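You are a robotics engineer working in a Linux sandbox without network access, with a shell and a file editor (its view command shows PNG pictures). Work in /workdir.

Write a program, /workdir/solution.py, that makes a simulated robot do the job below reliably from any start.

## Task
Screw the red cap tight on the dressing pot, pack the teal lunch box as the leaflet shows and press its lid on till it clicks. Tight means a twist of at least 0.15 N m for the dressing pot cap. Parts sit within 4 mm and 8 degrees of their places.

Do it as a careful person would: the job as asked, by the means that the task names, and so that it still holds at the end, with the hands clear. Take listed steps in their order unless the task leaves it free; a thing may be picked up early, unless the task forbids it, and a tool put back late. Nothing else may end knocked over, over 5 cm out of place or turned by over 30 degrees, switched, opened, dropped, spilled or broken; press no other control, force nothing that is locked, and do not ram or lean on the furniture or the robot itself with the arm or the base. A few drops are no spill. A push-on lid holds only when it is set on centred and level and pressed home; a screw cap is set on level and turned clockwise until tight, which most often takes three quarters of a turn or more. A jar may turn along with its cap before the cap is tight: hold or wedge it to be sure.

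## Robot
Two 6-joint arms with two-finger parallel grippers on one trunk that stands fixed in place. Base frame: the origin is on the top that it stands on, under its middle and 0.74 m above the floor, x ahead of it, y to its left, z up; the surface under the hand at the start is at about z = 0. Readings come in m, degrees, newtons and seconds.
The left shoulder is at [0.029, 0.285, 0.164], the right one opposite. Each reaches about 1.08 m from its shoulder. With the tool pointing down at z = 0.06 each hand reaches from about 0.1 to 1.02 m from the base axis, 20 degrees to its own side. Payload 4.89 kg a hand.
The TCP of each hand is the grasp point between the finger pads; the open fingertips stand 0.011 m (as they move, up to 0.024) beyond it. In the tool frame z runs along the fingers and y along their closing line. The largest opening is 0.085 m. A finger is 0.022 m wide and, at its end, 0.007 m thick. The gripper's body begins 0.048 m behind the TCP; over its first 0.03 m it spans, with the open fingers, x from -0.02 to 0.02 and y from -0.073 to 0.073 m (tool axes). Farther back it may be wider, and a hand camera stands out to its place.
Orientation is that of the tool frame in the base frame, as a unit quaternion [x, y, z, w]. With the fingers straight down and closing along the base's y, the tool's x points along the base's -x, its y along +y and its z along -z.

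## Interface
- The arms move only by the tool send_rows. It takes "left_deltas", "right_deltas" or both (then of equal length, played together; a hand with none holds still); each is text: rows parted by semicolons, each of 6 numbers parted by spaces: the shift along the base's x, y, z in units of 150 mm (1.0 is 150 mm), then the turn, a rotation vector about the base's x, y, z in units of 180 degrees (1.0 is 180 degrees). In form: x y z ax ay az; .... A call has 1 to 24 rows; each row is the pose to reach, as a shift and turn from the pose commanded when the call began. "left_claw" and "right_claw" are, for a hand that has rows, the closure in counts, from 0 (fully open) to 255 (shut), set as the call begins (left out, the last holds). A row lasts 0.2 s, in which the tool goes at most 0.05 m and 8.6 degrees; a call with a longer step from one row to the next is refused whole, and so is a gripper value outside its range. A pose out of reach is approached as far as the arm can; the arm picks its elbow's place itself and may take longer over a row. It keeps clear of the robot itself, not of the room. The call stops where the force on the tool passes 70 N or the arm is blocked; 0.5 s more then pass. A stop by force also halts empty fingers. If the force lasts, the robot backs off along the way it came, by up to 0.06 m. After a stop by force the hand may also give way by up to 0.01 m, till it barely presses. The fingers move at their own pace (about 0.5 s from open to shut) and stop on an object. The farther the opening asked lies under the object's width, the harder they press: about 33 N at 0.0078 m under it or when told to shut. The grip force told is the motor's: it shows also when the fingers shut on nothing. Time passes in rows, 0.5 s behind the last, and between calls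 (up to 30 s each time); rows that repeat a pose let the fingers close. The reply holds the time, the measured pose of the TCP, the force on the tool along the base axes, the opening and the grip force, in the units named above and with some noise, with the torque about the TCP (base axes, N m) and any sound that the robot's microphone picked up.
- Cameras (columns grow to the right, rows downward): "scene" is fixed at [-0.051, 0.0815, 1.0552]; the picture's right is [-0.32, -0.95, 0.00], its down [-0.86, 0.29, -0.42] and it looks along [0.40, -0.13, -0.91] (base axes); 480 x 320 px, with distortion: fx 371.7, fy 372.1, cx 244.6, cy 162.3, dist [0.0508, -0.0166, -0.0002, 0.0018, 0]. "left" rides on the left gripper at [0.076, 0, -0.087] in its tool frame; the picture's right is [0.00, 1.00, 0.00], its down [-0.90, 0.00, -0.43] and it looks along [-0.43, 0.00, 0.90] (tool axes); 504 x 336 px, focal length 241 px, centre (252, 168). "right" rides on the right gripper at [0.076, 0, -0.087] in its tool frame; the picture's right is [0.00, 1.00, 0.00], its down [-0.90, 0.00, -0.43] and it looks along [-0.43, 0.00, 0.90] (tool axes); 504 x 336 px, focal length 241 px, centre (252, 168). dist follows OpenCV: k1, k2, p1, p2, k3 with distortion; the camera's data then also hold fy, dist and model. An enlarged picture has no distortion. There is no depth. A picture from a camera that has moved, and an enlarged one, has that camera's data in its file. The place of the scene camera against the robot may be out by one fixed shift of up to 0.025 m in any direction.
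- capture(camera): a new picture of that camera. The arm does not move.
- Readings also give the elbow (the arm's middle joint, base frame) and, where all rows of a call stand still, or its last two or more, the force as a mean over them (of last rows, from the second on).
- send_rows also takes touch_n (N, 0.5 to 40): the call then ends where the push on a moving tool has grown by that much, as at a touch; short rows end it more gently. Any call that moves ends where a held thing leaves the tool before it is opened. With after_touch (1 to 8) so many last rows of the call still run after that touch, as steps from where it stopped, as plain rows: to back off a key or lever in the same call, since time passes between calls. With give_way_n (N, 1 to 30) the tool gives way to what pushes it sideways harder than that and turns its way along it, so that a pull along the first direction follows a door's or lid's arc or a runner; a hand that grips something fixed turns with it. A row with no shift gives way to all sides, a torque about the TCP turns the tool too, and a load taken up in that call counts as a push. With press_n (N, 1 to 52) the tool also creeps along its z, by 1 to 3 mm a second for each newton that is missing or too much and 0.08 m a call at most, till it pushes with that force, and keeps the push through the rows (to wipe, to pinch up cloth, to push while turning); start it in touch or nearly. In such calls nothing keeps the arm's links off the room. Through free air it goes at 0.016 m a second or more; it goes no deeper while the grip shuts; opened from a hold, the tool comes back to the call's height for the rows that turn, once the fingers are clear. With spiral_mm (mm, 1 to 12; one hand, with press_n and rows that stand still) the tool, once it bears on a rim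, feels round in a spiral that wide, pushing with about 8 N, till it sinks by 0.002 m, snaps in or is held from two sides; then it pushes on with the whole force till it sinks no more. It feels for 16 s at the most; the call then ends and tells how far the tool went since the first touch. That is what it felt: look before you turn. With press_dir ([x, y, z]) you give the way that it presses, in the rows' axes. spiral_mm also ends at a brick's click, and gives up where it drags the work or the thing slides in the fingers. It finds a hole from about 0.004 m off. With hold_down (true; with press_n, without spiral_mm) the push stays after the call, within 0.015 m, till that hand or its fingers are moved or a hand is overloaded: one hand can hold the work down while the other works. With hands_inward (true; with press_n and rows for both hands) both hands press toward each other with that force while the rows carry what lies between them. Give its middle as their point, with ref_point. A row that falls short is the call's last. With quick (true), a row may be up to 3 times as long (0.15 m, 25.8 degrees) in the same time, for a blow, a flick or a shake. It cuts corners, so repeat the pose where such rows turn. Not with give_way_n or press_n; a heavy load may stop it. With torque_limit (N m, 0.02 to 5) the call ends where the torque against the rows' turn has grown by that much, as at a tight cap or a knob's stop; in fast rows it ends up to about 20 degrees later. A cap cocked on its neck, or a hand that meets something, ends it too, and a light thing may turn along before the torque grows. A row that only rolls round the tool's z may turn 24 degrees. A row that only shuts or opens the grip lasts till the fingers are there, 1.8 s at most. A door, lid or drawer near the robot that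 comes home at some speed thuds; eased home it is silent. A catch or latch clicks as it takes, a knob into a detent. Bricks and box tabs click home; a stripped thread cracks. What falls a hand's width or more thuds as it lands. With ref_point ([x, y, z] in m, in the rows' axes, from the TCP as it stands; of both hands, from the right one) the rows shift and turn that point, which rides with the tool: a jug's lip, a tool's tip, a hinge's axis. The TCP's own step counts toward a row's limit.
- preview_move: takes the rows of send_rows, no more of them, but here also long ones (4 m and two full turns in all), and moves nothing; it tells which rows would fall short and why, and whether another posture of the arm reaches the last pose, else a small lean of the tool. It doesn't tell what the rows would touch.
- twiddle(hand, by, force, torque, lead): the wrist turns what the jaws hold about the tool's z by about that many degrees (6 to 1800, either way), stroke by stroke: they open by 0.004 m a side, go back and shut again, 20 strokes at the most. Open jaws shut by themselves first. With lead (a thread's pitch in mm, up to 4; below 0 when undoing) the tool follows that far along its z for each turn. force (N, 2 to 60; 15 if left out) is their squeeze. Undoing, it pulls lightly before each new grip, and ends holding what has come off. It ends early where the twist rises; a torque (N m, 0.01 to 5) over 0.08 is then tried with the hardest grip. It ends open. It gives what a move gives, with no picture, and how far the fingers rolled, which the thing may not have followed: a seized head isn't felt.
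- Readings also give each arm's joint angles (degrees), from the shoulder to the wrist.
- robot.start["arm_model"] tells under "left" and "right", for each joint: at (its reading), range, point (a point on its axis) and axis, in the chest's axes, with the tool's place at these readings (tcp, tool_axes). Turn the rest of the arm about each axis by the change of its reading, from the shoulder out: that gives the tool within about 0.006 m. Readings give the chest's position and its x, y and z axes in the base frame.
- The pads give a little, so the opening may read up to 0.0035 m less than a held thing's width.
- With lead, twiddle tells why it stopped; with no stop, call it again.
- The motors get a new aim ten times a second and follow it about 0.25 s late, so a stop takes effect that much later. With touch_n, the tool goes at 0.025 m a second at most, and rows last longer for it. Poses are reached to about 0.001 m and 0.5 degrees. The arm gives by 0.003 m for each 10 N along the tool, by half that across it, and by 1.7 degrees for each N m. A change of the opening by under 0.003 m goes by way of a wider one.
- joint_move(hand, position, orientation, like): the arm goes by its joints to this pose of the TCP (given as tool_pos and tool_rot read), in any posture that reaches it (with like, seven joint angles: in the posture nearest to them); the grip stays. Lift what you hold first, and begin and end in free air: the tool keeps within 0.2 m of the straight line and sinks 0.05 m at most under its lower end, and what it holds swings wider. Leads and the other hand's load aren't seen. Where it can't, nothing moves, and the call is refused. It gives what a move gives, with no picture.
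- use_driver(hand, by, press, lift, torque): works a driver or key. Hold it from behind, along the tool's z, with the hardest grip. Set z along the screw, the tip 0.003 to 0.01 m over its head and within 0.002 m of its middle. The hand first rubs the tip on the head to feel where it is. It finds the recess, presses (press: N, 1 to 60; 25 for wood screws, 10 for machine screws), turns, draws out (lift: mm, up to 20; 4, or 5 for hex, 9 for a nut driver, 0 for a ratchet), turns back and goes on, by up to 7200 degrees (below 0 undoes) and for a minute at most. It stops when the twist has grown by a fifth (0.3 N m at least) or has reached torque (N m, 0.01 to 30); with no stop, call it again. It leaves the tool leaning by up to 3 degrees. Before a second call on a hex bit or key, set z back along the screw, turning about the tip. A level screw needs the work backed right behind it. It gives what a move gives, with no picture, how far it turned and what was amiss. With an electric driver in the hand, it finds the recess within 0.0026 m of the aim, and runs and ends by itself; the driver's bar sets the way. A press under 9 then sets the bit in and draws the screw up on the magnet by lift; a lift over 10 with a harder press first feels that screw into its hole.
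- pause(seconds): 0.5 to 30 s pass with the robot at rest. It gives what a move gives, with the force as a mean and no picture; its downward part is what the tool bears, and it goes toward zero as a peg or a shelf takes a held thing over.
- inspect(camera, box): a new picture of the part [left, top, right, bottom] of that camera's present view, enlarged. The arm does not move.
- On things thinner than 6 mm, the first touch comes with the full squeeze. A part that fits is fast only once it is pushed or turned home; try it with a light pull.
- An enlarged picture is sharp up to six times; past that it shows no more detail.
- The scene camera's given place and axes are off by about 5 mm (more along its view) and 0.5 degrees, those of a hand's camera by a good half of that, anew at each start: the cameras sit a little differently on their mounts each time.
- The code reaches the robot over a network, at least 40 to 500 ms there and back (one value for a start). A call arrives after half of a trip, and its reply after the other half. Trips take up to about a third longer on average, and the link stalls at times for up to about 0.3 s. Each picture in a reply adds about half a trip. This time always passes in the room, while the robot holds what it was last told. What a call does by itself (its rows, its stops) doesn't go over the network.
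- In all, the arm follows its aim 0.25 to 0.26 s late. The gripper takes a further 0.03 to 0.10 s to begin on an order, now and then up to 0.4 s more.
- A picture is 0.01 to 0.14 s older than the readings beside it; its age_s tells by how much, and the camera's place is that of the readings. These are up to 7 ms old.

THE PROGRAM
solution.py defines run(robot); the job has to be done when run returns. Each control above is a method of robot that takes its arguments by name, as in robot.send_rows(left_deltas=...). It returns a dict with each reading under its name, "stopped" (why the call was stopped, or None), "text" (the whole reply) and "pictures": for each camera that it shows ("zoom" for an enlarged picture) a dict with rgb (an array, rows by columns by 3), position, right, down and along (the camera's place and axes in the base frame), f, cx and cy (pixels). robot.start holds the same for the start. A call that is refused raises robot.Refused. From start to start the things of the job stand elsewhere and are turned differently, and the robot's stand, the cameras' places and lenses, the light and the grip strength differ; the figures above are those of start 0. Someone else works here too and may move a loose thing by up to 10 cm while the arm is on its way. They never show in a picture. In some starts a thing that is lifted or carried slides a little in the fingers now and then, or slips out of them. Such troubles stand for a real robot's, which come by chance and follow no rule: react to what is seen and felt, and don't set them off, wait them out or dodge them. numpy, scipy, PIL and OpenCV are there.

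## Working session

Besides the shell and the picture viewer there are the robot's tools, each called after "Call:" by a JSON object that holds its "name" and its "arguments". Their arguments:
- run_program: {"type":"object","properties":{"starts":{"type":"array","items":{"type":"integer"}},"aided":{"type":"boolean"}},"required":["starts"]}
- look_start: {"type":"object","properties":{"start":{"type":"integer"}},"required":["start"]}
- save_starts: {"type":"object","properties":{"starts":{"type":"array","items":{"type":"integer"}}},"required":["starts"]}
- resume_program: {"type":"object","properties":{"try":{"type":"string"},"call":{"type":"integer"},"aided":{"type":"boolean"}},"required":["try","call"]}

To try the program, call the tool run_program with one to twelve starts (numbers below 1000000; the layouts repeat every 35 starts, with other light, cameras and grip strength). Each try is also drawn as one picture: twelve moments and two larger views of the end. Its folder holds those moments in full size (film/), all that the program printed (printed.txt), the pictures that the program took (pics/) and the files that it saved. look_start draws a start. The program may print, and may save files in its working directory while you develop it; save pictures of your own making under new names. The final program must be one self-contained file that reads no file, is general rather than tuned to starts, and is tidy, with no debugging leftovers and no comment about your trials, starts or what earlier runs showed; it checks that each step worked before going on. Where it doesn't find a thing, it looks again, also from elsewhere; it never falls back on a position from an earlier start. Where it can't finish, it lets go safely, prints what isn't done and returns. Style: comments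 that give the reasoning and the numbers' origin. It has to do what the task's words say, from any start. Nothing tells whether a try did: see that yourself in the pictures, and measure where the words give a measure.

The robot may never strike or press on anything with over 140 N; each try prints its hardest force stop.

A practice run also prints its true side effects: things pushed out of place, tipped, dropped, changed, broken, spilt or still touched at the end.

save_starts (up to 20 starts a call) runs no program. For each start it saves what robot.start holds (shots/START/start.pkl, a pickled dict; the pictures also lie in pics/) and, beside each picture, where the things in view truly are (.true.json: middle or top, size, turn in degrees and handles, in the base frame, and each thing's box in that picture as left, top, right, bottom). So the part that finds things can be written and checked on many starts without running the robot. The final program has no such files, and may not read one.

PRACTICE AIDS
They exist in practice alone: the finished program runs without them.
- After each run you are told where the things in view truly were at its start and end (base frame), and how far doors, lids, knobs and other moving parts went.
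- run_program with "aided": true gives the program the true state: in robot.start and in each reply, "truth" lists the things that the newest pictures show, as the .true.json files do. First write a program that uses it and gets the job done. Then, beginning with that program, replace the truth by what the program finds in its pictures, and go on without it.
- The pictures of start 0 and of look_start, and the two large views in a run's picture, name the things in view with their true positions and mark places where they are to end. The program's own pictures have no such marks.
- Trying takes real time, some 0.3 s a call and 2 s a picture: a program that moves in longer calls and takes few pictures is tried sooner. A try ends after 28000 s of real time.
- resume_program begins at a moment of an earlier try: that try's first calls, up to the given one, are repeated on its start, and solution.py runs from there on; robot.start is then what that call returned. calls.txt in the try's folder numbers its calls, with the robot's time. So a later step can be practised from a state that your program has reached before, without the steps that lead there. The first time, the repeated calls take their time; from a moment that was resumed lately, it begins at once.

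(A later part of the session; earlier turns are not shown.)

```bash
cd /workdir && ls && wc -l src/*.py && cat src/10_head.py src/20_parts.py
```

```text
__pycache__
collect.py
data
dbg.py
dev.py
e1.py
e2.py
e3.py
e4.py
exp_base.py
final.py
fit0.py
fit1.py
fit2.py
fit3.py
fit4.py
lg.sh
mk.sh
mont.py
off.py
pics
room.py
runs
shots
showc.py
sim.py
solution.py
src
src_020
start0
t_box.py
t_cal.py
t_cal2.py
t_cal3.py
t_cal4.py
t_col.py
t_edge.py
t_ex.py
t_fit.py
t_in.py
t_kin.py
t_low.py
t_m.py
t_one.py
t_prof.py
t_self.py
t_self2.py
t_shape.py
t_shape2.py
t_show.py
t_side.py
t_spot.py
t_t.py
t_v.py
t_way.py
t_x.py
v
x_explore.py
    92 src/10_head.py
   152 src/20_parts.py
   346 src/30_vision.py
    70 src/35_spot.py
   119 src/40_body.py
    82 src/45_table.py
   314 src/50_hand.py
   158 src/60_search.py
   188 src/70_handle.py
   192 src/80_cap.py
   224 src/90_job.py
  1937 total
"""Cap the dressing pot, pack the teal lunch box as its leaflet shows and click the lid on.

The hand cameras do all the seeing.  Each part is found by its colour, and its pose is measured
by fitting the outline of its known shape to enlarged pictures.  The cells of the box leave about
1 mm of play, so a part is measured once more in the fingers, right over the box, before it goes in.

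Lengths are in metres, angles in degrees and forces in newtons.  A pose is a 4 x 4 matrix, in the
base frame unless said otherwise.
"""
import itertools
import re
from collections import namedtuple
from contextlib import suppress

import cv2
import numpy as np
from scipy import ndimage
from scipy.spatial.transform import Rotation

X, Y, Z = np.eye(3)


class Trouble(Exception):
    """A step did not work; the caller looks again and tries anew."""


class NoWay(Trouble):
    """A hand could not get to where it was sent; another pose may do."""


# ---------------------------------------------------------------------------------------------
# Poses

def shift(vector):
    pose = np.eye(4)
    pose[:3, 3] = vector
    return pose


def turn(rotation_vector):
    pose = np.eye(4)
    pose[:3, :3] = cv2.Rodrigues(np.radians(np.asarray(rotation_vector, float)))[0]
    return pose


def inverse(pose):
    return np.linalg.inv(pose)


def apply(pose, points):
    return np.asarray(points) @ pose[:3, :3].T + pose[:3, 3]


def unit(vector):
    return vector / (np.linalg.norm(vector, axis=-1, keepdims=True) + 1e-12)


def turn_between(start, end):
    """The rotation vector, about the base's axes, that takes one pose's axes to the other's."""
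    return Rotation.from_matrix(end[:3, :3] @ start[:3, :3].T).as_rotvec(degrees=True)


def gap(start, end):
    """How far two poses lie apart: (distance, angle)."""
    return np.linalg.norm(end[:3, 3] - start[:3, 3]), np.linalg.norm(turn_between(start, end))


def angle_between(a, b):
    return np.degrees(np.arccos(np.clip(unit(a) @ unit(b), -1, 1)))


def tilt_of(pose):
    return angle_between(pose[:3, 2], Z)


def yaw_of(pose):
    return np.degrees(np.arctan2(pose[1, 0], pose[0, 0]))


def blend(start, end, share):
    """The pose at a share of the straight way from start to end."""
    pose = turn(turn_between(start, end) * share) @ start
    pose[:3, 3] = start[:3, 3] + (end[:3, 3] - start[:3, 3]) * share
    return pose


def pointing_down(point, yaw, lean=0.0):
    """A tool pose, fingers down.  At yaw 0 they close along y, with the camera on the -x side;
    a lean above 0 swings the gripper's body away from the camera's side."""
    return shift(point) @ turn(Z * yaw) @ turn(Y * (180 + lean))


# ---------------------------------------------------------------------------------------------
# The things on the table.  Each has its origin in the middle of its underside, z up and x along
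# its length.  The sizes were measured in calibrated pictures from many sides.

WALL = 0.003        # the thickness of the walls and dividers


def rounded_block(length, width, bottom, top, corner, bevel=0.001, middle=0.0):
    """Points on a block with round corners and edges; a cylinder if the corners meet."""
    points = []
    steps = 13 if 2 * corner > 0.9 * width else 5
    for quarter, (sx, sy) in enumerate(((1, 1), (-1, 1), (-1, -1), (1, -1))):
        for around, up in itertools.product(np.radians(np.linspace(0, 90, steps) + 90 * quarter),
                                            np.radians([0, 45, 90])):
            radius, rise = corner - bevel + bevel * np.cos(up), bevel * (np.sin(up) - 1)
            x = middle + sx * (length / 2 - corner) + radius * np.cos(around)
            y = sy * (width / 2 - corner) + radius * np.sin(around)
            points += [[x, y, top + rise], [x, y, bottom - rise]]
    return np.array(points)


def cylinder(diameter, bottom, top):
    return rounded_block(diameter, diameter, bottom, top, diameter / 2, 0.0012)


def rim(length, width, height, corner):
    """The four straight stretches of a tub's rim, as (start, end)."""
    x, y = (length - WALL) / 2, (width - WALL) / 2
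    return [line for side in (-1, 1) for line in ([[corner - x, side * y, height], [x - corner, side * y, height]],
                                                  [[side * x, corner - y, height], [side * x, y - corner, height]])]


def ring(diameter, height):
    """A round rim, as short straight stretches."""
    points = [apply(turn(Z * angle), [(diameter - WALL) / 2, 0, height]) for angle in range(0, 361, 15)]
    return list(zip(points, points[1:]))


class Part:
    """A rigid thing as the cameras see it and the fingers take it.

    pieces: (colour, points) of convex pieces whose outline shows against other colours.
    ridges: (start, end) of the tops of thin walls, which show as bright lines.
    turns: in how many turns about z it looks the same; 0 for a round thing.
    trusted_above: lower down, the outline is lost in the table's mirror image.
    pattern: its look from above at pattern_height, as rectangles (weight, length, width, x of
    the middle) laid over each other.  Its colour fills those of positive weight, not the others.
    base: about how high above the table its underside usually lies.
    marked: 1 if its top has a mouth or a print and its underside is blank, -1 for the reverse.
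    topples: rotation vectors to the other ways in which it may come to rest.
    blocks: (low corner, high corner) of what the hands must keep off.
    pinches: (yaw of the tool, width, height of the fingertips, slides along the tool's x); the
    first is the one that it is packed by, the others serve to move it out of an awkward place.
    """

    def __init__(self, name, size, colour, pieces=(), ridges=(), turns=2, trusted_above=-1.0, pattern=None,
                 pattern_height=None, base=0.004, marked=0, topples=(), blocks=None, pinches=()):
        self.name, self.size, self.colour = name, np.array(size), colour
        self.pieces, self.ridges = list(pieces), np.array(ridges, float)
        self.turns, self.trusted_above = turns, trusted_above
        self.pattern = pattern or [(-1, size[0] + 0.03, size[1] + 0.03, 0), (1, size[0], size[1], 0)]
        self.pattern_height, self.base = size[2] / 2 if pattern_height is None else pattern_height, base
        self.marked, self.topples, self.pinches = marked, topples, pinches
        self.middle, self.radius = Z * size[2] / 2, np.linalg.norm(size) / 2
        self.corners = np.array(list(itertools.product((-0.5, 0.5), (-0.5, 0.5), (0, 1)))) * self.size
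        self.hull = np.vstack([points for _, points in self.pieces]) if self.pieces else self.corners
        self.blocks = np.array(blocks or [(self.corners[0], self.corners[-1])])
        radius = min(min(size) / 2, 0.012)
        axes = [np.linspace(-half, half, int(np.ceil(half / 0.016)) + 1) for half in self.size / 2 - radius]
        self.balls = np.array([[*(centre + self.middle), radius] for centre in itertools.product(*axes)])

    def around(self, pose, margin=0.006):
        """The corners of a block that holds the part with a margin."""
        return apply(pose, self.corners + np.sign(self.corners - self.middle) * margin)


def wall(start, end, top):
    """A wall of the box along a line (x, y), as a block."""
    return np.append(np.minimum(start, end) - WALL / 2, 0), np.append(np.maximum(start, end) + WALL / 2, top)


def walls_round(middle, length, width, top):
    corners = np.array([[-1, -1], [1, -1], [1, 1], [-1, 1]]) * [length - WALL, width - WALL] / 2 + middle
    return [wall(start, end, top) for start, end in zip(corners, np.roll(corners, 1, 0))]


# Its ridges are the long divider, the cross divider, and the fork's two rests and two end stops.
# Its blocks are the outer walls, the three dividers and the kerbs round the ice brick's seat.
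BOX = Part('lunch box', (0.200, 0.135, 0.066), 'teal', [('teal', rounded_block(0.200, 0.135, 0.004, 0.066, 0.006))],
           ridges=[[[-0.09, 0.03725, 0.054], [0.09, 0.03725, 0.054]], [[0.0345, -0.045, 0.036], [0.0345, 0.02, 0.036]]]
           + [[[side * x, 0.042, z], [side * x, 0.061, z]] for side in (-1, 1) for x, z in ((0.053, 0.046), (0.0765, 0.056))],
           turns=1, trusted_above=0.06, pattern_height=0.066, base=0,
           pattern=[(-1, 0.224, 0.159, 0), (1, 0.200, 0.135, 0), (0, 0.186, 0.121, 0)],
           blocks=walls_round([0, 0], 0.200, 0.135, 0.066) + walls_round([-0.032, -0.0145], 0.118, 0.063, 0.012)
           + [wall([-0.098, 0.03725], [0.098, 0.03725], 0.054), wall([0.0345, -0.066], [0.0345, 0.036], 0.036),
              wall([0.0345, -0.0145], [0.098, -0.0145], 0.036)])
ICE = Part('ice brick', (0.110, 0.055, 0.016), 'blue',
           [('blue', rounded_block(0.111, 0.0554, 0, 0.016, 0.004, 0.0035))],
           pinches=[(0, 0.055, 0.006, (0, -0.012, 0.012)), (0, 0.055, 0.009, (0, -0.02, 0.02, -0.04, 0.04))])
# Cream hardly shows against the white board, so the salad tub is known by its rim and divider.
# It is wider than the fingers open, and is carried by that divider.
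SALAD = Part('salad tub', (0.127, 0.097, 0.040), 'bright',
             ridges=rim(0.127, 0.097, 0.040, 0.006) + [[[0, -0.041, 0.040], [0, 0.041, 0.040]]],
             pattern=[(1, 0.129, 0.099, 0)] + [(weight, 0.056 - inset, 0.088 - inset, x) for x in (-0.031, 0.031)
                                               for weight, inset in ((-1, 0), (0, 0.016))], pattern_height=0.040, base=0.006,
             pinches=[(90, 0.004, 0.025, (0,)), (90, 0.004, 0.03, (-0.02, 0.02))])
POT = Part('dressing pot', (0.042, 0.042, 0.056), 'yellow',
           [('yellow', cylinder(0.042, 0, 0.0475)), ('yellow', cylinder(0.037, 0.040, 0.056))], turns=0,
           ridges=ring(0.038, 0.056), topples=[Y * 90, Y * 180], pinches=[(0, 0.042, 0.022, (0,))])
CAP = Part('cap', (0.044, 0.044, 0.014), 'red', [('red', cylinder(0.0444, 0, 0.014))], turns=0,
           pinches=[(0, 0.044, 0.003, (0,))])
CAP_SEAT = 0.047        # height of the tight cap's lower edge on the pot
CAPPED_POT = Part('capped dressing pot', (0.044, 0.044, CAP_SEAT + 0.014), 'red',
                  [('yellow', cylinder(0.042, 0, CAP_SEAT)), ('red', cylinder(0.0444, CAP_SEAT, CAP_SEAT + 0.014))],
                  turns=0, pattern_height=0.048, topples=[Y * 90, Y * 180],
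                  pinches=[(0, 0.044, CAP_SEAT + 0.003, (0,)), (0, 0.042, 0.018, (0,))])
CHICKPEAS = Part('chickpea tub', (0.058, 0.046, 0.056), 'orange',
                 [('orange', np.vstack([rounded_block(0.0538, 0.0414, 0, 0.004, 0.005, 0.002),
                                        rounded_block(0.0584, 0.0462, 0.052, 0.057, 0.005, 0.002)]))],
                 ridges=rim(0.0586, 0.0464, 0.057, 0.004), marked=1, topples=[X * 90, Y * 90, Y * 180],
                 pinches=[(0, 0.046, 0.046, (0,)), (0, 0.044, 0.022, (0,)), (90, 0.056, 0.022, (0,))])
FORK = Part('fork', (0.145, 0.022, 0.008), 'green',
            [('green', rounded_block(0.104, 0.012, 0, 0.008, 0.002, 0.002, middle=-0.0205)),
             ('green', rounded_block(0.046, 0.022, 0, 0.008, 0.002, 0.002, middle=0.0495))], turns=1,
            pattern=[(-1, 0.165, 0.040, 0), (1, 0.145, 0.014, 0), (1, 0.046, 0.022, 0.0495)], base=0.016,
            pinches=[(0, 0.012, 0.0, (0, -0.01, 0.01)), (0, 0.012, 0.003, np.arange(-0.05, 0.02, 0.01))])
LID_TOP = 0.014
LID = Part('lid', (0.208, 0.142, 0.036), 'teal',
           [('teal', rounded_block(0.208, 0.1428, 0, LID_TOP, 0.009, 0.0035)),
            ('handle', rounded_block(0.070, 0.0156, LID_TOP - 0.002, 0.0368, 0.0038, 0.0038))],
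           pattern=[(-1, 0.232, 0.166, 0), (1, 0.208, 0.142, 0), (-12, 0.070, 0.016, 0)], pattern_height=0.016, base=0.008,
           blocks=[([-0.104, -0.071, 0], [0.104, 0.071, LID_TOP]), ([-0.035, -0.008, 0], [0.035, 0.008, 0.036])],
           pinches=[(0, 0.016, 0.017, (0,))])

# Two boards lie under the parts; on the white one the fork lies on rests twice as high.
BOARD_TOP = 0.008
GREY_BOARD = Part('grey board', (0.260, 0.240, BOARD_TOP), 'grey')
WHITE_BOARD = Part('white board', (0.260, 0.200, BOARD_TOP), 'grey')
BOARDS = (GREY_BOARD, WHITE_BOARD)
# The leaflet stands across the far side and leans back; its origin is the middle of its foot.
LEAFLET = Part('leaflet', (0.006, 0.420, 0.320), 'grey', pattern_height=0.003, base=0,
               pattern=[(-1, 0.07, 0.49, 0), (1, 0.035, 0.425, 0.0175)],
               blocks=[([-0.01, -0.22, 0], [0.05, 0.22, 0.33])])
LEAFLET_LEAN = 33

# The leaflet's steps in their order: each part's place in the box (x, y, z of its underside).
# The fork's tines point to +x.
PLACES = {ICE: (-0.032, -0.0145, 0.004), SALAD: (-0.032, -0.0144, 0.020), CAPPED_POT: (0.0666, 0.0114, 0.004),
          CHICKPEAS: (0.0665, -0.04025, 0.004), FORK: (0, 0.0516, 0.046), LID: (0, 0, 0.056)}
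CONTENTS = [part for part in PLACES if part is not LID]
```

```bash
cd /workdir && cat src/70_handle.py src/80_cap.py
```

```text
# ---------------------------------------------------------------------------------------------
# Taking things up and setting them down

PAD = 0.008         # the pads bear on a thing about this far behind the fingertips
STEEPEST = 52       # the tool leans no more than this near the table

# pose: the part's, as one of its look-alike turns.  grasp: the tool's pose in that frame.
Plan = namedtuple('Plan', 'cost hand part pose grasp width opening goal', defaults=[None])


def pinch_pose(yaw, width, tips, slide=0.0, lean=0.0):
    """The tool's pose in a part's frame; leaning, it keeps the finger's lower corner at the tips' height."""
    height = tips + PAD * abs(np.cos(np.radians(lean))) + 0.011 * abs(np.sin(np.radians(lean)))
    return (turn(Z * yaw) @ pointing_down([slide, 0, height], 0, lean)) @ shift(Z * (PAD - fingertip(width)))


def above(tool, opening):
    """Tool poses drawn back along their own line till the empty hand is above the clutter."""
    balls = place_balls(tool, gripper_balls(opening))
    rise = np.maximum(CLUTTER + WAY_MARGIN + 0.002 - (balls[..., 2] - balls[..., 3]).min(1), 0.04)
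    tool = tool.copy()
    tool[:, :3, 3] -= tool[:, :3, 2] * (rise / np.maximum(-tool[:, 2, 2], 0.5))[:, None]
    return tool


def find_grasps(cell, part, leans=None):
    """The clear ways to take a part where it lies, the best first.  With leans given, only the
    pinch that it is packed by counts, with the tool leaning from the part's top by one of them."""
    pose = cell.table.poses[part]
    if not part.turns and tilt_of(pose) > 3:
        level = apply(inverse(pose), pose[:3, 3] + np.cross(Z, pose[:3, 2]))
        pose = pose @ turn(Z * np.degrees(np.arctan2(-level[0], level[1])))
    poses = [pose @ turn(Z * angle) for angle in range(0, 360, 360 // part.turns if part.turns else 15)]
    plans = []
    for rank, (yaw, width, tips, slides) in enumerate(part.pinches[:1] if leans else part.pinches):
        options = [((0.4 if leans else 0.06) * abs(lean) + 150 * abs(slide) + rank, pose, pinch_pose(yaw + back, width, tips, slide, lean))
                   for pose in poses for back in ((0, 180) if part.turns == 1 else (0,)) for slide in slides
                   for lean in leans or range(-180, 180, 15)]
        tools = np.array([pose @ grasp for _, pose, grasp in options])
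        # Fingers that close up or down a slope would push the part over before they meet it.
        steep = (-tools[:, 2, 2] > np.cos(np.radians(STEEPEST))) & (np.abs(tools[:, 2, 1]) < 0.42)
        options, tools = list(itertools.compress(options, steep)), tools[steep]
        for hand, play in itertools.product(cell.hands.values(), (0.024, 0.014, 0.008) if options else ()):
            opening = min(width + play, FULL_OPENING)
            high = above(tools, opening)
            checks = [hand.air(tools, width, (part,), 0), hand.air(tools, opening, (part,), 0),
                      hand.air(shift(Z * 0.085) @ tools, width, (part,), 0)]
            checks += [hand.air(tools + (high - tools) * share, opening, (part,), 0) for share in (0.25, 0.5, 1)]
            body, things = np.min(checks, 0)
            costs = (cell.whim(len(tools)) - 120 * play - 100 * np.minimum(body, 0.03) - 400 * np.minimum(things, 0.006)
                     + 8 * np.linalg.norm(tools[:, :3, 3] - hand.foot, axis=1) + 6 * np.abs(tools[:, 2, 1]))
            plans += [Plan(options[k][0] + costs[k], hand, part, *options[k][1:], width, opening)
                      for k in np.flatnonzero((body > 0) & (things > 0.0005))]
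    return sorted(plans, key=lambda plan: plan.cost)


def choose_goal(hand, grasp, goals, costs, release=None):
    """Of some poses for a part, the cheapest that the hand can bring it to: (cost, pose), or None.
    release: (part, opening), if the opened fingers are to be checked against the things there."""
    tools = goals @ grasp
    order = np.flatnonzero(-tools[:, 2, 2] > np.cos(np.radians(STEEPEST)))
    order = order[np.argsort(costs[order])[:300]]
    if not len(order):
        return None
    tools, (part, opening) = tools[order], release or (None, 0.05)
    (body, things), high = hand.air(tools, opening, (part,), 0), hand.air(above(tools, opening), opening)
    body = np.min([body, high[0], hand.air(shift(Z * 0.085) @ tools, opening)[0]], 0)
    good = (body > 0.002) & (high[1] > 0.01) & ((things > 0.0005) | (release is None))
    totals = np.where(good, costs[order] - 100 * np.minimum(body, 0.03), np.inf)
    return (totals.min(), goals[order[totals.argmin()]]) if good.any() else None


def choose_free_place(cell, hand, part, grasp, opening, rest, near, places):
    """A free place close to a point for a part held by a grasp; places keeps the lists made so far."""
    if hand not in places:
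        goals, costs = cell.table.free_places(part, hand, turn(rest))
        places[hand] = goals, costs + 12 * np.linalg.norm(goals[:, :3, 3] - near, axis=1) + cell.whim(len(goals)) / 3
    return choose_goal(hand, grasp, *places[hand], (part, opening))


def ways_to_rest(part):
    """Upright; failing that on its side, from where the next move can stand it up."""
    return [0 * Z] + [rest for rest in part.topples if abs(rest).max() == 90]


def best_plan(plans, goal_for):
    """The cheapest of the first few grasps that have a goal, or None."""
    found = []
    for plan in plans[:400]:
        if goal := goal_for(plan):
            found.append(plan._replace(cost=plan.cost + goal[0], goal=goal[1]))
        if len(found) == 10:
            break
    return min(found, key=lambda plan: plan.cost, default=None)


def pick(cell, plan):
    """Take a part up, after a last look from right above it."""
    hand, part = plan.hand, plan.part
    hand.set_opening(plan.opening)
    hand.go(above((plan.pose @ plan.grasp)[None], plan.opening)[0], then=[plan.pose @ plan.grasp])
    fit = confirm(part, [hand.picture(part.around(plan.pose, 0.012))], plan.pose)
    if fit.share < 0.5 or gap(fit.pose, plan.pose)[0] > 0.005:
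        raise Trouble(f'the {part.name} has moved')
    tool = fit.pose @ plan.grasp
    hand.settle(above(tool[None], plan.opening)[0])
    if hand.feel(tool, 5) and gap(hand.pose, tool)[0] > 0.003:
        raise Trouble(f'the fingers met something on their way to the {part.name}')
    hand.grasp(plan.width)
    hand.take(part, fit.pose)
    hand.withdraw()


def measure_load(hand, views=()):
    """Measure how the part lies in the fingers: it may have slid or swung about the pads."""
    part, guess = hand.load, hand.pose @ hand.load_pose
    views = [hand.picture(part.around(guess, 0.012)), *views]
    pads = hand.pose @ shift(Z * (fingertip(hand.opening) - PAD))
    best = confirm(part, views, guess, IN_THE_FINGERS, pads)
    for swing in (0, -15, 15, -30, 30):
        if best.share < 0.75:
            fit = Fit(part, views, pads @ turn(Y * swing) @ inverse(pads) @ guess, SHAKEN, FAR_REACH, pads, expected=True)
            best = fit if fit.share > best.share + 0.05 else best
    if best.share < 0.5:
        raise Trouble(f'the {part.name} does not lie in the fingers as it should')
    hand.load_pose = inverse(hand.pose) @ best.pose


def squared(load_pose):
    """The pose of a round part in the fingers, turned about its axis to face as its pinch does."""
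    closing = load_pose[1, :3]
    return load_pose @ turn(Z * np.degrees(np.arctan2(-closing[0], closing[1])))


def release(hand, play):
    """Open the fingers by a little, and leave."""
    hand.set_opening(hand.opening + play)
    hand.let_go()
    hand.withdraw()


def set_down(hand, goal):
    """Lower the load from above a free place until it touches, and let go."""
    tool = goal @ inverse(hand.load_pose)
    hand.settle(hand.raised(tool))
    hand.feel(shift(-Z * 0.012) @ tool)
    release(hand, 0.014)


def set_aside(cell, hand):
    """Put what the hand holds on a free place nearby."""
    part = hand.load
    hand.withdraw()
    with suppress(Trouble):     # unmeasured, the touch will still find the table
        measure_load(hand)
    for rest in ways_to_rest(part):
        if goal := choose_free_place(cell, hand, part, inverse(hand.load_pose), hand.opening + 0.014, rest, hand.pose[:3, 3], {}):
            hand.go(hand.raised(goal[1] @ inverse(hand.load_pose)))
            return set_down(hand, goal[1])
    raise Trouble(f'there is no free place for the {part.name}')


def relocate(cell, part, near):
    """Move a part that has toppled, or that no hand can take squarely, to a flat and roomy place."""
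    grasps = find_grasps(cell, part)
    for rest in ways_to_rest(part):
        places = {}
        plan = best_plan(grasps, lambda plan: choose_free_place(
            cell, plan.hand, part, plan.grasp, plan.width + 0.014, rest, near, places))
        if plan:
            pick(cell, plan)
            plan.hand.go(plan.hand.raised(plan.goal @ plan.grasp))
            measure_load(plan.hand)
            set_down(plan.hand, plan.goal)
            return cell.locate(part)
    raise Trouble(f'no hand can take the {part.name} where it lies')


def fetch(cell, part, goal_for, near, leans=(0,)):
    """Take a part from its top, by a grasp that has a goal; move it first if there is none."""
    for _ in range(4):
        if plan := best_plan(find_grasps(cell, part, leans), goal_for):
            pick(cell, plan)
            return plan
        relocate(cell, part, near)
    raise Trouble(f'the {part.name} cannot be taken from its top')


# ---------------------------------------------------------------------------------------------
# The cap

THREAD_START = 0.051    # height of the cap's lower edge where it sits on the first thread
PITCH = 0.003
RUN_DOWN = 540          # degrees; the 4 mm down to the seat take 480
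WAITING = 0.09          # how far back the holding hand waits
TIGHT = 0.30            # N m: twice what is asked, and well above the sensor's noise of 0.03
TIGHT_ENOUGH = 0.19     # what must still be read when the turn has stopped


def turned_about(axis, tool, angle):
    """A tool pose turned anticlockwise about the z axis of another pose."""
    return axis @ turn(Z * angle) @ inverse(axis) @ tool


def cap_grasp(pot, yaw=0):
    return pot @ turn(Z * yaw) @ pinch_pose(*CAPPED_POT.pinches[0][:3])


def find_stroke(hand, pot):
    """The longest clear clockwise stroke over the standing pot: (first yaw, degrees), or None."""
    yaws = np.arange(0, 360, 10)
    tools = np.array([cap_grasp(shift(pot[:3, 3]), yaw) for yaw in yaws])
    body, things = hand.air(tools, 0.06, (POT, CAP), 0)
    air = np.min([body, things - 0.003, hand.air(shift(Z * 0.06) @ tools, 0.06)[0]], 0)
    for steps in range(16, 7, -2):
        least = np.min([np.roll(air, k) for k in range(-1, steps + 2)], 0)
        if least.max() > 0:
            return yaws[least.argmax()], 10 * steps
    return None


def stand_pot(cell):
    """Get the pot to stand flat where a hand can turn over it.  Returns that hand and its stroke."""
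    for _ in range(4):
        pot = cell.table.poses[POT]
        for hand in sorted(cell.hands.values(), key=lambda hand: np.linalg.norm(hand.foot - pot[:3, 3])):
            if tilt_of(pot) < 2.5 and pot[2, 3] < 2 * BOARD_TOP and (stroke := find_stroke(hand, pot)):
                return hand, stroke
        relocate(cell, POT, pot[:3, 3])
    raise Trouble('the pot does not come to stand where it can be capped')


def screw_cap_on(cell):
    """Set the cap on the standing pot and run it down.  Ends with the capped pot in a hand."""
    cell.locate(POT)
    hand, (yaw, stroke) = stand_pot(cell)
    pot = shift(cell.table.poses[POT][:3, 3]) @ turn(Z * yaw)
    fetch(cell, CAP, lambda plan: plan.hand is hand and (0, pot), pot[:3, 3])
    hand.go(pot @ shift(Z * 0.105) @ inverse(hand.load_pose), then=[cap_grasp(pot, -a) for a in range(0, stroke + 1, 40)])
    measure_load(hand)
    fit = confirm(POT, [hand.picture(POT.around(pot, 0.012))], pot)
    if fit.share < 0.5:
        raise Trouble('the pot has moved')
    pot = shift(fit.pose[:3, 3]) @ turn(Z * yaw)
    hand.load_pose = squared(hand.load_pose)
    seated = pot @ shift(Z * THREAD_START) @ inverse(hand.load_pose)
    hand.settle(shift(Z * 0.012) @ seated)
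    if not hand.feel(shift(-Z * 0.005) @ seated):
        raise Trouble('the pot is not under the cap')

    # The thread takes at the first touch, so from here on the two count as one thing.
    cap, hand.load = hand.load_pose, None
    del cell.table.poses[POT]
    cell.table.poses[CAPPED_POT] = pot
    if hand.pose[2, 3] > seated[2, 3] + 0.004:      # on the rim it stands 5 mm higher
        hand.send([hand.pose] * 4, press_n=10, spiral_mm=3)
        hand.ease(10)
    pot[:2, 3] = (hand.pose @ cap)[:2, 3]
    # Pressed on the table, the pot stays put against the light friction of the thread.
    for done in range(0, RUN_DOWN, stroke):
        if done:
            hand.set_opening(0.056)
            hand.follow([shift(Z * max(0, THREAD_START - CAP_SEAT - PITCH * done / 360)) @ cap_grasp(pot)])
            hand.grasp(CAP.size[0])
        rows = [turned_about(pot, hand.pose, -angle) for angle in np.linspace(0, min(stroke, RUN_DOWN - done), 22)]
        hand.send([hand.pose] * 2 + rows, press_n=12)
        hand.ease(12)
    hand.set_opening(0.056)
    hand.follow([cap_grasp(pot, -stroke / 2)])
    hand.grasp(CAP.size[0])
    hand.take(CAPPED_POT, pot)
    hand.withdraw()
    return hand


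def side_grasp(pot, lean):
    """The tool's pose for holding the pot's body from the side, well under the cap."""
    return pot @ pointing_down([0, 0, 0.016], 0 if lean > 0 else 180, lean) @ shift(Z * (0.012 - fingertip(POT.size[0])))


def bring_hands_together(cell, hand):
    """Hold the pot that hangs in the hand up in the air, with the other hand open and level before
    it, on the side that faces away from this hand's camera.  Returns that hand's lean."""
    x, y, _ = cell.table.leaflet_foot
    options = [(shift([px, py, height]) @ turn(Z * yaw), lean)
               for px in x - np.array([0.06, 0.12, 0.18]) for py in y + np.arange(-0.3, 0.31, 0.1)
               for height, lean in ((0.125, -90), (0.16, -90), (0.19, 90)) for yaw in range(0, 360, 20)]
    pots = np.array([pot for pot, _ in options])
    tops = np.array([pots @ turn(Z * angle) @ inverse(hand.load_pose) for angle in (0, 30, -30)])
    sides = np.array([[side_grasp(*option) @ shift(-Z * back) for option in options] for back in (WAITING, 0)])
    body, things = np.min([hand.air(top) for top in tops] + [hand.other.air(side, 0.07) for side in sides], 0)
    over_box = block_gap(np.insert(pots[:, None, :3, 3] * [1, 1, 0], 3, 0, axis=2), cell.table.poses[BOX], BOX.size / 2)
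    costs = (cell.whim(len(pots)) + 40 * pots[:, 2, 3] - 100 * np.minimum(body, 0.04) - 30 * np.minimum(over_box, 0.1)
             + 5 * np.linalg.norm(pots[:, :3, 3] - hand.pose[:3, 3], axis=1))

    def roomy(k):
        arms = [np.concatenate(solve_arm(h.side, poses[:, k])[2:], 1) for h, poses in ((hand, tops), (hand.other, sides))]
        return body[k] > 0.005 and things[k] > WAY_MARGIN and ball_gap(arms[0], arms[1].reshape(-1, 4)).min() > 0.06

    hand.other.set_opening(0.07)
    for k in itertools.islice(filter(roomy, np.argsort(costs)), 6):
        with suppress(NoWay):
            hand.other.go(sides[0, k])
            hand.go(tops[0, k], other_stays=True)
            return options[k][1]
    raise Trouble('the hands find no room to meet')


def read_twist(hand):
    """The torque about the upright at the hand, as the mean of a few readings at rest."""
    twists = []
    for _ in range(3):
        hand.cell.reading = hand.cell.robot.pause(seconds=0.5)
        twists.append(hand.read('wrist_torque')[2])
    return np.mean(twists)


def tighten_cap(cell, hand):
    """Twist the cap tight while the other hand holds the pot; on the table the pot would turn along."""
    holder = hand.other
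    hand.load_pose = squared(hand.load_pose)
    lean = bring_hands_together(cell, hand)
    with suppress(Trouble):     # unmeasured, the open fingers still have play enough
        measure_load(hand, [holder.picture(CAPPED_POT.around(hand.pose @ hand.load_pose, 0.015))])
    pot = hand.pose @ squared(hand.load_pose)
    hold = side_grasp(pot, lean)
    hand.follow([turned_about(pot, hand.pose, 30)])
    start, idle = hand.pose, read_twist(hand)
    try:
        holder.settle(hold @ shift(-Z * 0.05))
        if holder.feel(hold):
            raise Trouble('the holding hand did not get round the pot')
        holder.settle(hold)
        holder.grasp(POT.size[0])
        for _ in range(14):
            stroke = [turned_about(pot, hand.pose, -2.5 * (k + 1)) for k in range(24)]
            if hand.send(stroke, torque_limit=TIGHT) and abs(read_twist(hand) - idle) > TIGHT_ENOUGH:
                break
            hand.set_opening(0.056)
            hand.follow([start])
            hand.grasp(CAP.size[0])
        else:
            raise Trouble('the cap does not come tight')
    finally:
        if hand.load and holder.opening < 0.02:     # the thread had not taken, and only the cap came up
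            hand.load, hand.load_pose = CAP, hand.load_pose @ shift(Z * CAP_SEAT)
        holder.set_opening(0.07)
        holder.follow([hold @ shift(-Z * WAITING)], step=0.02)
    cell.cap_is_tight = True
    set_aside(cell, hand)


def find_cap(cell):
    """Find the cap, on the pot or off it.  Returns whether it is on."""
    poses = cell.table.poses
    if CAPPED_POT not in poses:
        with suppress(Trouble):
            cap = cell.locate(CAP)
            if POT not in poses or gap(cap, poses[POT] @ shift(Z * CAP_SEAT))[0] > 0.015:
                return False
        poses[CAPPED_POT] = poses.pop(POT, poses[CAP])
        del poses[CAP]
    try:
        cell.locate(CAPPED_POT)
    except Trouble:
        poses[POT] = poses[CAP] = poses.pop(CAPPED_POT)
        raise
    return True


def cap_pot(cell):
    if cell.cap_is_tight:
        return
    if find_cap(cell):
        hand = fetch(cell, CAPPED_POT, lambda plan: (0, None), cell.table.poses[CAPPED_POT][:3, 3]).hand
    else:
        hand = screw_cap_on(cell)
    tighten_cap(cell, hand)
```

```bash
cd /workdir && cat src/90_job.py
```

```text
# ---------------------------------------------------------------------------------------------
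# Packing the box

FINGER_PLAY = 0.005     # how far the fingers open to let go in the box


def lowest_clear(table, tool, opening):
    """The cells have no room for the fingers.  This is the tool's pose raised till they clear the
    walls and what is packed; the part slides the rest of the way."""
    tools = np.array([shift(Z * rise) @ tool for rise in np.arange(0, 0.04, 0.001)])
    loose = table.poses.keys() - table.packed - {BOX}
    clear = table.thing_gap(place_balls(tools, gripper_balls(opening + FINGER_PLAY)), loose, 0) > 0
    return tools[np.argmax(clear) if clear.any() else -1]


def fetch_for_box(cell, part, leans):
    """Take a part by a grasp with which it can go to its place.  Returns the hand, and the
    part's place in the box's frame."""
    table, box = cell.table, cell.table.poses[BOX]
    places = [box @ shift(PLACES[part]) @ turn(Z * yaw) for yaw in range(0, 360, 360 // (part.turns or 4))]

    def goal_for(plan):
        goals = np.array([lowest_clear(table, place @ plan.grasp, plan.width) @ inverse(plan.grasp) for place in places])
        return choose_goal(plan.hand, plan.grasp, goals, 600 * goals[:, 2, 3] + cell.whim(len(goals)))

    plan = fetch(cell, part, goal_for, box[:3, 3], leans)
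    return plan.hand, shift(PLACES[part]) @ turn(Z * yaw_of(inverse(box) @ plan.goal))


def sight_box(hand, wary):
    """The box's pose from right above it, or None if it is not where it was.  From so near its
    ends hardly show, so a wary look also tries whether it fits better pushed lengthwise."""
    box = hand.cell.table.poses[BOX]
    view = hand.picture(BOX.around(box))
    # Its height is left a little free: that takes up what is left of the camera's error.
    spread = spreads(0.003, 0.003, 0.0015, 0.002, 0.002, 2)
    fit = confirm(BOX, [view], box, spread)
    for slide in np.arange(-0.102, 0.11, 0.012) if wary else ():
        if confirm(BOX, [view], box @ shift(X * slide), spread).hits > 1.1 * fit.hits + 2:
            return None
    return shift(Z * (box - fit.pose)[2, 3]) @ fit.pose if fit.share > 0.5 else None


def put_in(cell, part):
    """Fetch a part and let it into its cell."""
    table, wary = cell.table, True
    hand, place = fetch_for_box(cell, part, leans=(0, -15, 15, -30, 30))
    for _ in range(4):
        hand.go(hand.raised(table.poses[BOX] @ place @ inverse(hand.load_pose)))
        measure_load(hand)
        box = sight_box(hand, wary)
        wary = box is not None
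        if box is None:
            cell.locate(BOX)
            continue
        table.note(BOX, box)
        if not part.turns:
            hand.load_pose = squared(hand.load_pose)
        seated = box @ place @ inverse(hand.load_pose)
        tool = lowest_clear(table, seated, hand.opening)
        hand.settle(shift(Z * (CLUTTER + 0.006 - PLACES[part][2])) @ seated)
        if not hand.feel(tool) and part in (ICE, FORK):     # these two hang free till they drop
            hand.settle(tool)
        if hand.pose[2, 3] < tool[2, 3] + 0.004:
            release(hand, FINGER_PLAY)
            table.poses[part] = box @ place
            return
        hand.withdraw()
    raise Trouble(f'the {part.name} does not go into its cell')


def touch_top(cell, part):
    """Set the shut fingers of a hand lightly on the middle of a part in the box.  Returns the hand."""
    table = cell.table
    points = [apply(pose, Z * part.size[2]) for pose in (table.poses[part], table.place_of(part))]
    options = []
    for hand, yaw, lean in itertools.product(cell.hands.values(), range(0, 360, 90), (0, -15, 15)):
        tools = np.array([pointing_down(point, yaw_of(table.poses[BOX]) + yaw, lean) @ shift(-Z * fingertip(0)) for point in points])
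        body, things = hand.air(np.concatenate([tools, above(tools, 0)]), 0, (part,), 0)
        if body.min() > 0:
            options.append((hand.effort(tools[0]) + abs(lean) - 8000 * min(things.min(), 0.004) + cell.whim(), hand, tools[0]))
    if not options:
        raise Trouble(f'no hand can reach the {part.name}')
    _, hand, tool = min(options, key=lambda option: option[0])
    hand.set_opening(0)
    hand.go(above(tool[None], 0)[0], then=[tool])
    hand.settle(shift(Z * 0.012) @ tool)
    if not hand.feel(shift(-Z * 0.02) @ tool, 3):
        raise Trouble(f'the {part.name} is not under the fingers')
    return hand


def lies_low(cell, part):
    """Feel whether a part lies on its seat; caught on a kerb, its middle is 4 mm higher."""
    hand = touch_top(cell, part)
    height = apply(hand.pose, Z * fingertip(0))[2] - 0.011 * np.sin(np.radians(tilt_of(hand.pose)))
    hand.withdraw()
    return height < apply(cell.table.place_of(part), Z * part.size[2])[2] + 0.002


def coax(cell, part):
    """Draw a part that is caught in its cell to its place, under a light press of the fingertips.
    A small circle at the end takes up the error of measuring."""
    pose, place = cell.table.poses[part], cell.table.place_of(part)
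    hand = touch_top(cell, part)
    offset = (apply(place, Z * part.size[2]) - apply(pose, Z * part.size[2])) * [1, 1, 0]
    there = shift(offset) @ turned_about(shift(hand.pose[:3, 3]), hand.pose, yaw_of(inverse(pose) @ place))
    circle = [shift(apply(turn(Z * angle), X * 0.002)) @ there for angle in range(0, 361, 45)]
    hand.send([blend(hand.pose, there, share) for share in np.linspace(0, 1, 13)] + circle + [there], press_n=4)
    hand.ease(4)
    hand.withdraw()


def misfit(table, part, pose):
    """How far a part is from its place in the box: (distance, angle)."""
    place = table.place_of(part, pose)
    return np.linalg.norm(apply(pose, part.middle) - apply(place, part.middle)), gap(pose, place)[1]


def sits_right(table, part, pose):
    """Within 4 mm and 8 degrees is asked; the rest is left for the error of measuring."""
    distance, angle = misfit(table, part, pose)
    return distance < 0.0034 and angle < 6


def pack(cell, part):
    table = cell.table
    table.packed.discard(part)
    if cell.setbacks:
        cell.locate(BOX)
    distance, angle = misfit(table, part, cell.locate(part))
    if distance < 0.05 and angle < 45 and not find_grasps(cell, part):
        coax(cell, part)
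    elif not sits_right(table, part, table.poses[part]):
        put_in(cell, part)
    fit, = cell.look_into_box([part])
    if fit.share < 0.5 or not sits_right(table, part, table.note(part, fit.pose)) or part is ICE and not lies_low(cell, part):
        raise Trouble(f'the {part.name} does not sit in its place')
    table.packed.add(part)


def check_packing(cell):
    """A last look at what lies on top, before the lid hides it."""
    if cell.setbacks:
        cell.locate(BOX)
    for fit in cell.look_into_box(CONTENTS[1:]):
        if fit.share < 0.5 or not sits_right(cell.table, fit.part, fit.pose):
            pack(cell, fit.part)


def press_lid_on(cell):
    table = cell.table
    if cell.setbacks:
        if table.over_box(cell.locate(LID), 0.06) and table.poses[LID][2, 3] > 0.02:
            relocate(cell, LID, table.poses[LID][:3, 3])
        check_packing(cell)
    cell.locate(LID)
    hand, place = fetch_for_box(cell, LID, leans=(0,))
    hand.go(hand.raised(table.poses[BOX] @ place @ inverse(hand.load_pose)))
    measure_load(hand)
    seated = table.poses[BOX] @ place @ inverse(hand.load_pose)
    hand.settle(shift(Z * 0.016) @ seated)
    cell.sounds.clear()
    if not hand.feel(shift(-Z * 0.003) @ seated):
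        raise Trouble('the box is not under the lid')
    if hand.pose[2, 3] > seated[2, 3] + 0.006:      # centred, it first touches 3 mm high; on the rim, 10
        hand.send([hand.pose] * 4, press_n=10, spiral_mm=4)
    # It snaps at about 20 N.  The push goes well past that, so that it is home all round.
    for force in (15, 25, 35, 48):
        hand.send([hand.pose] * 6, press_n=force)
        clicked = any('snap' in sound or 'click' in sound for sound in cell.sounds)
        if clicked and force >= 35:
            break
    hand.ease(force)
    if not clicked:
        raise Trouble('the lid does not click')
    table.packed.add(LID)
    release(hand, 0.014)


def close_box(cell):
    if LID not in cell.table.packed:
        press_lid_on(cell)
    fit, = cell.look_into_box([LID])
    if fit.share < 0.5 or not sits_right(cell.table, LID, fit.pose):
        raise Trouble('the lid has clicked, but is not seen to sit square on the box')


# ---------------------------------------------------------------------------------------------
# The job

def recover(cell):
    """Get the hands empty and up out of the clutter."""
    for hand in cell.hands.values():
        if not hand.load:
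            if hand.read('grip_force') > 3:
                hand.set_opening(hand.opening + 0.012)
            hand.withdraw()
    for hand in cell.hands.values():
        if hand.load:
            set_aside(cell, hand)


def persist(cell, step, *arguments):
    """Try a step till it works.  Returns whether it did."""
    for cell.setbacks in range(8):
        try:
            recover(cell)
            step(cell, *arguments)
            return True
        except Trouble as trouble:
            print(f'Setback: {trouble}.')
    return False


def run(robot):
    cell = Cell(robot)
    steps = [('find the parts', Cell.explore), ('screw the cap tight', cap_pot)]
    steps += [(f'pack the {part.name}', pack, part) for part in CONTENTS]
    steps += [('check the packing', check_packing), ('press the lid on', close_box)]
    while steps and persist(cell, *steps[0][1:]):
        steps.pop(0)
    persist(cell, recover)
    print('Not done: ' + ', '.join(step[0] for step in steps) + '.' if steps else 'The lunch box is packed and shut.')
```

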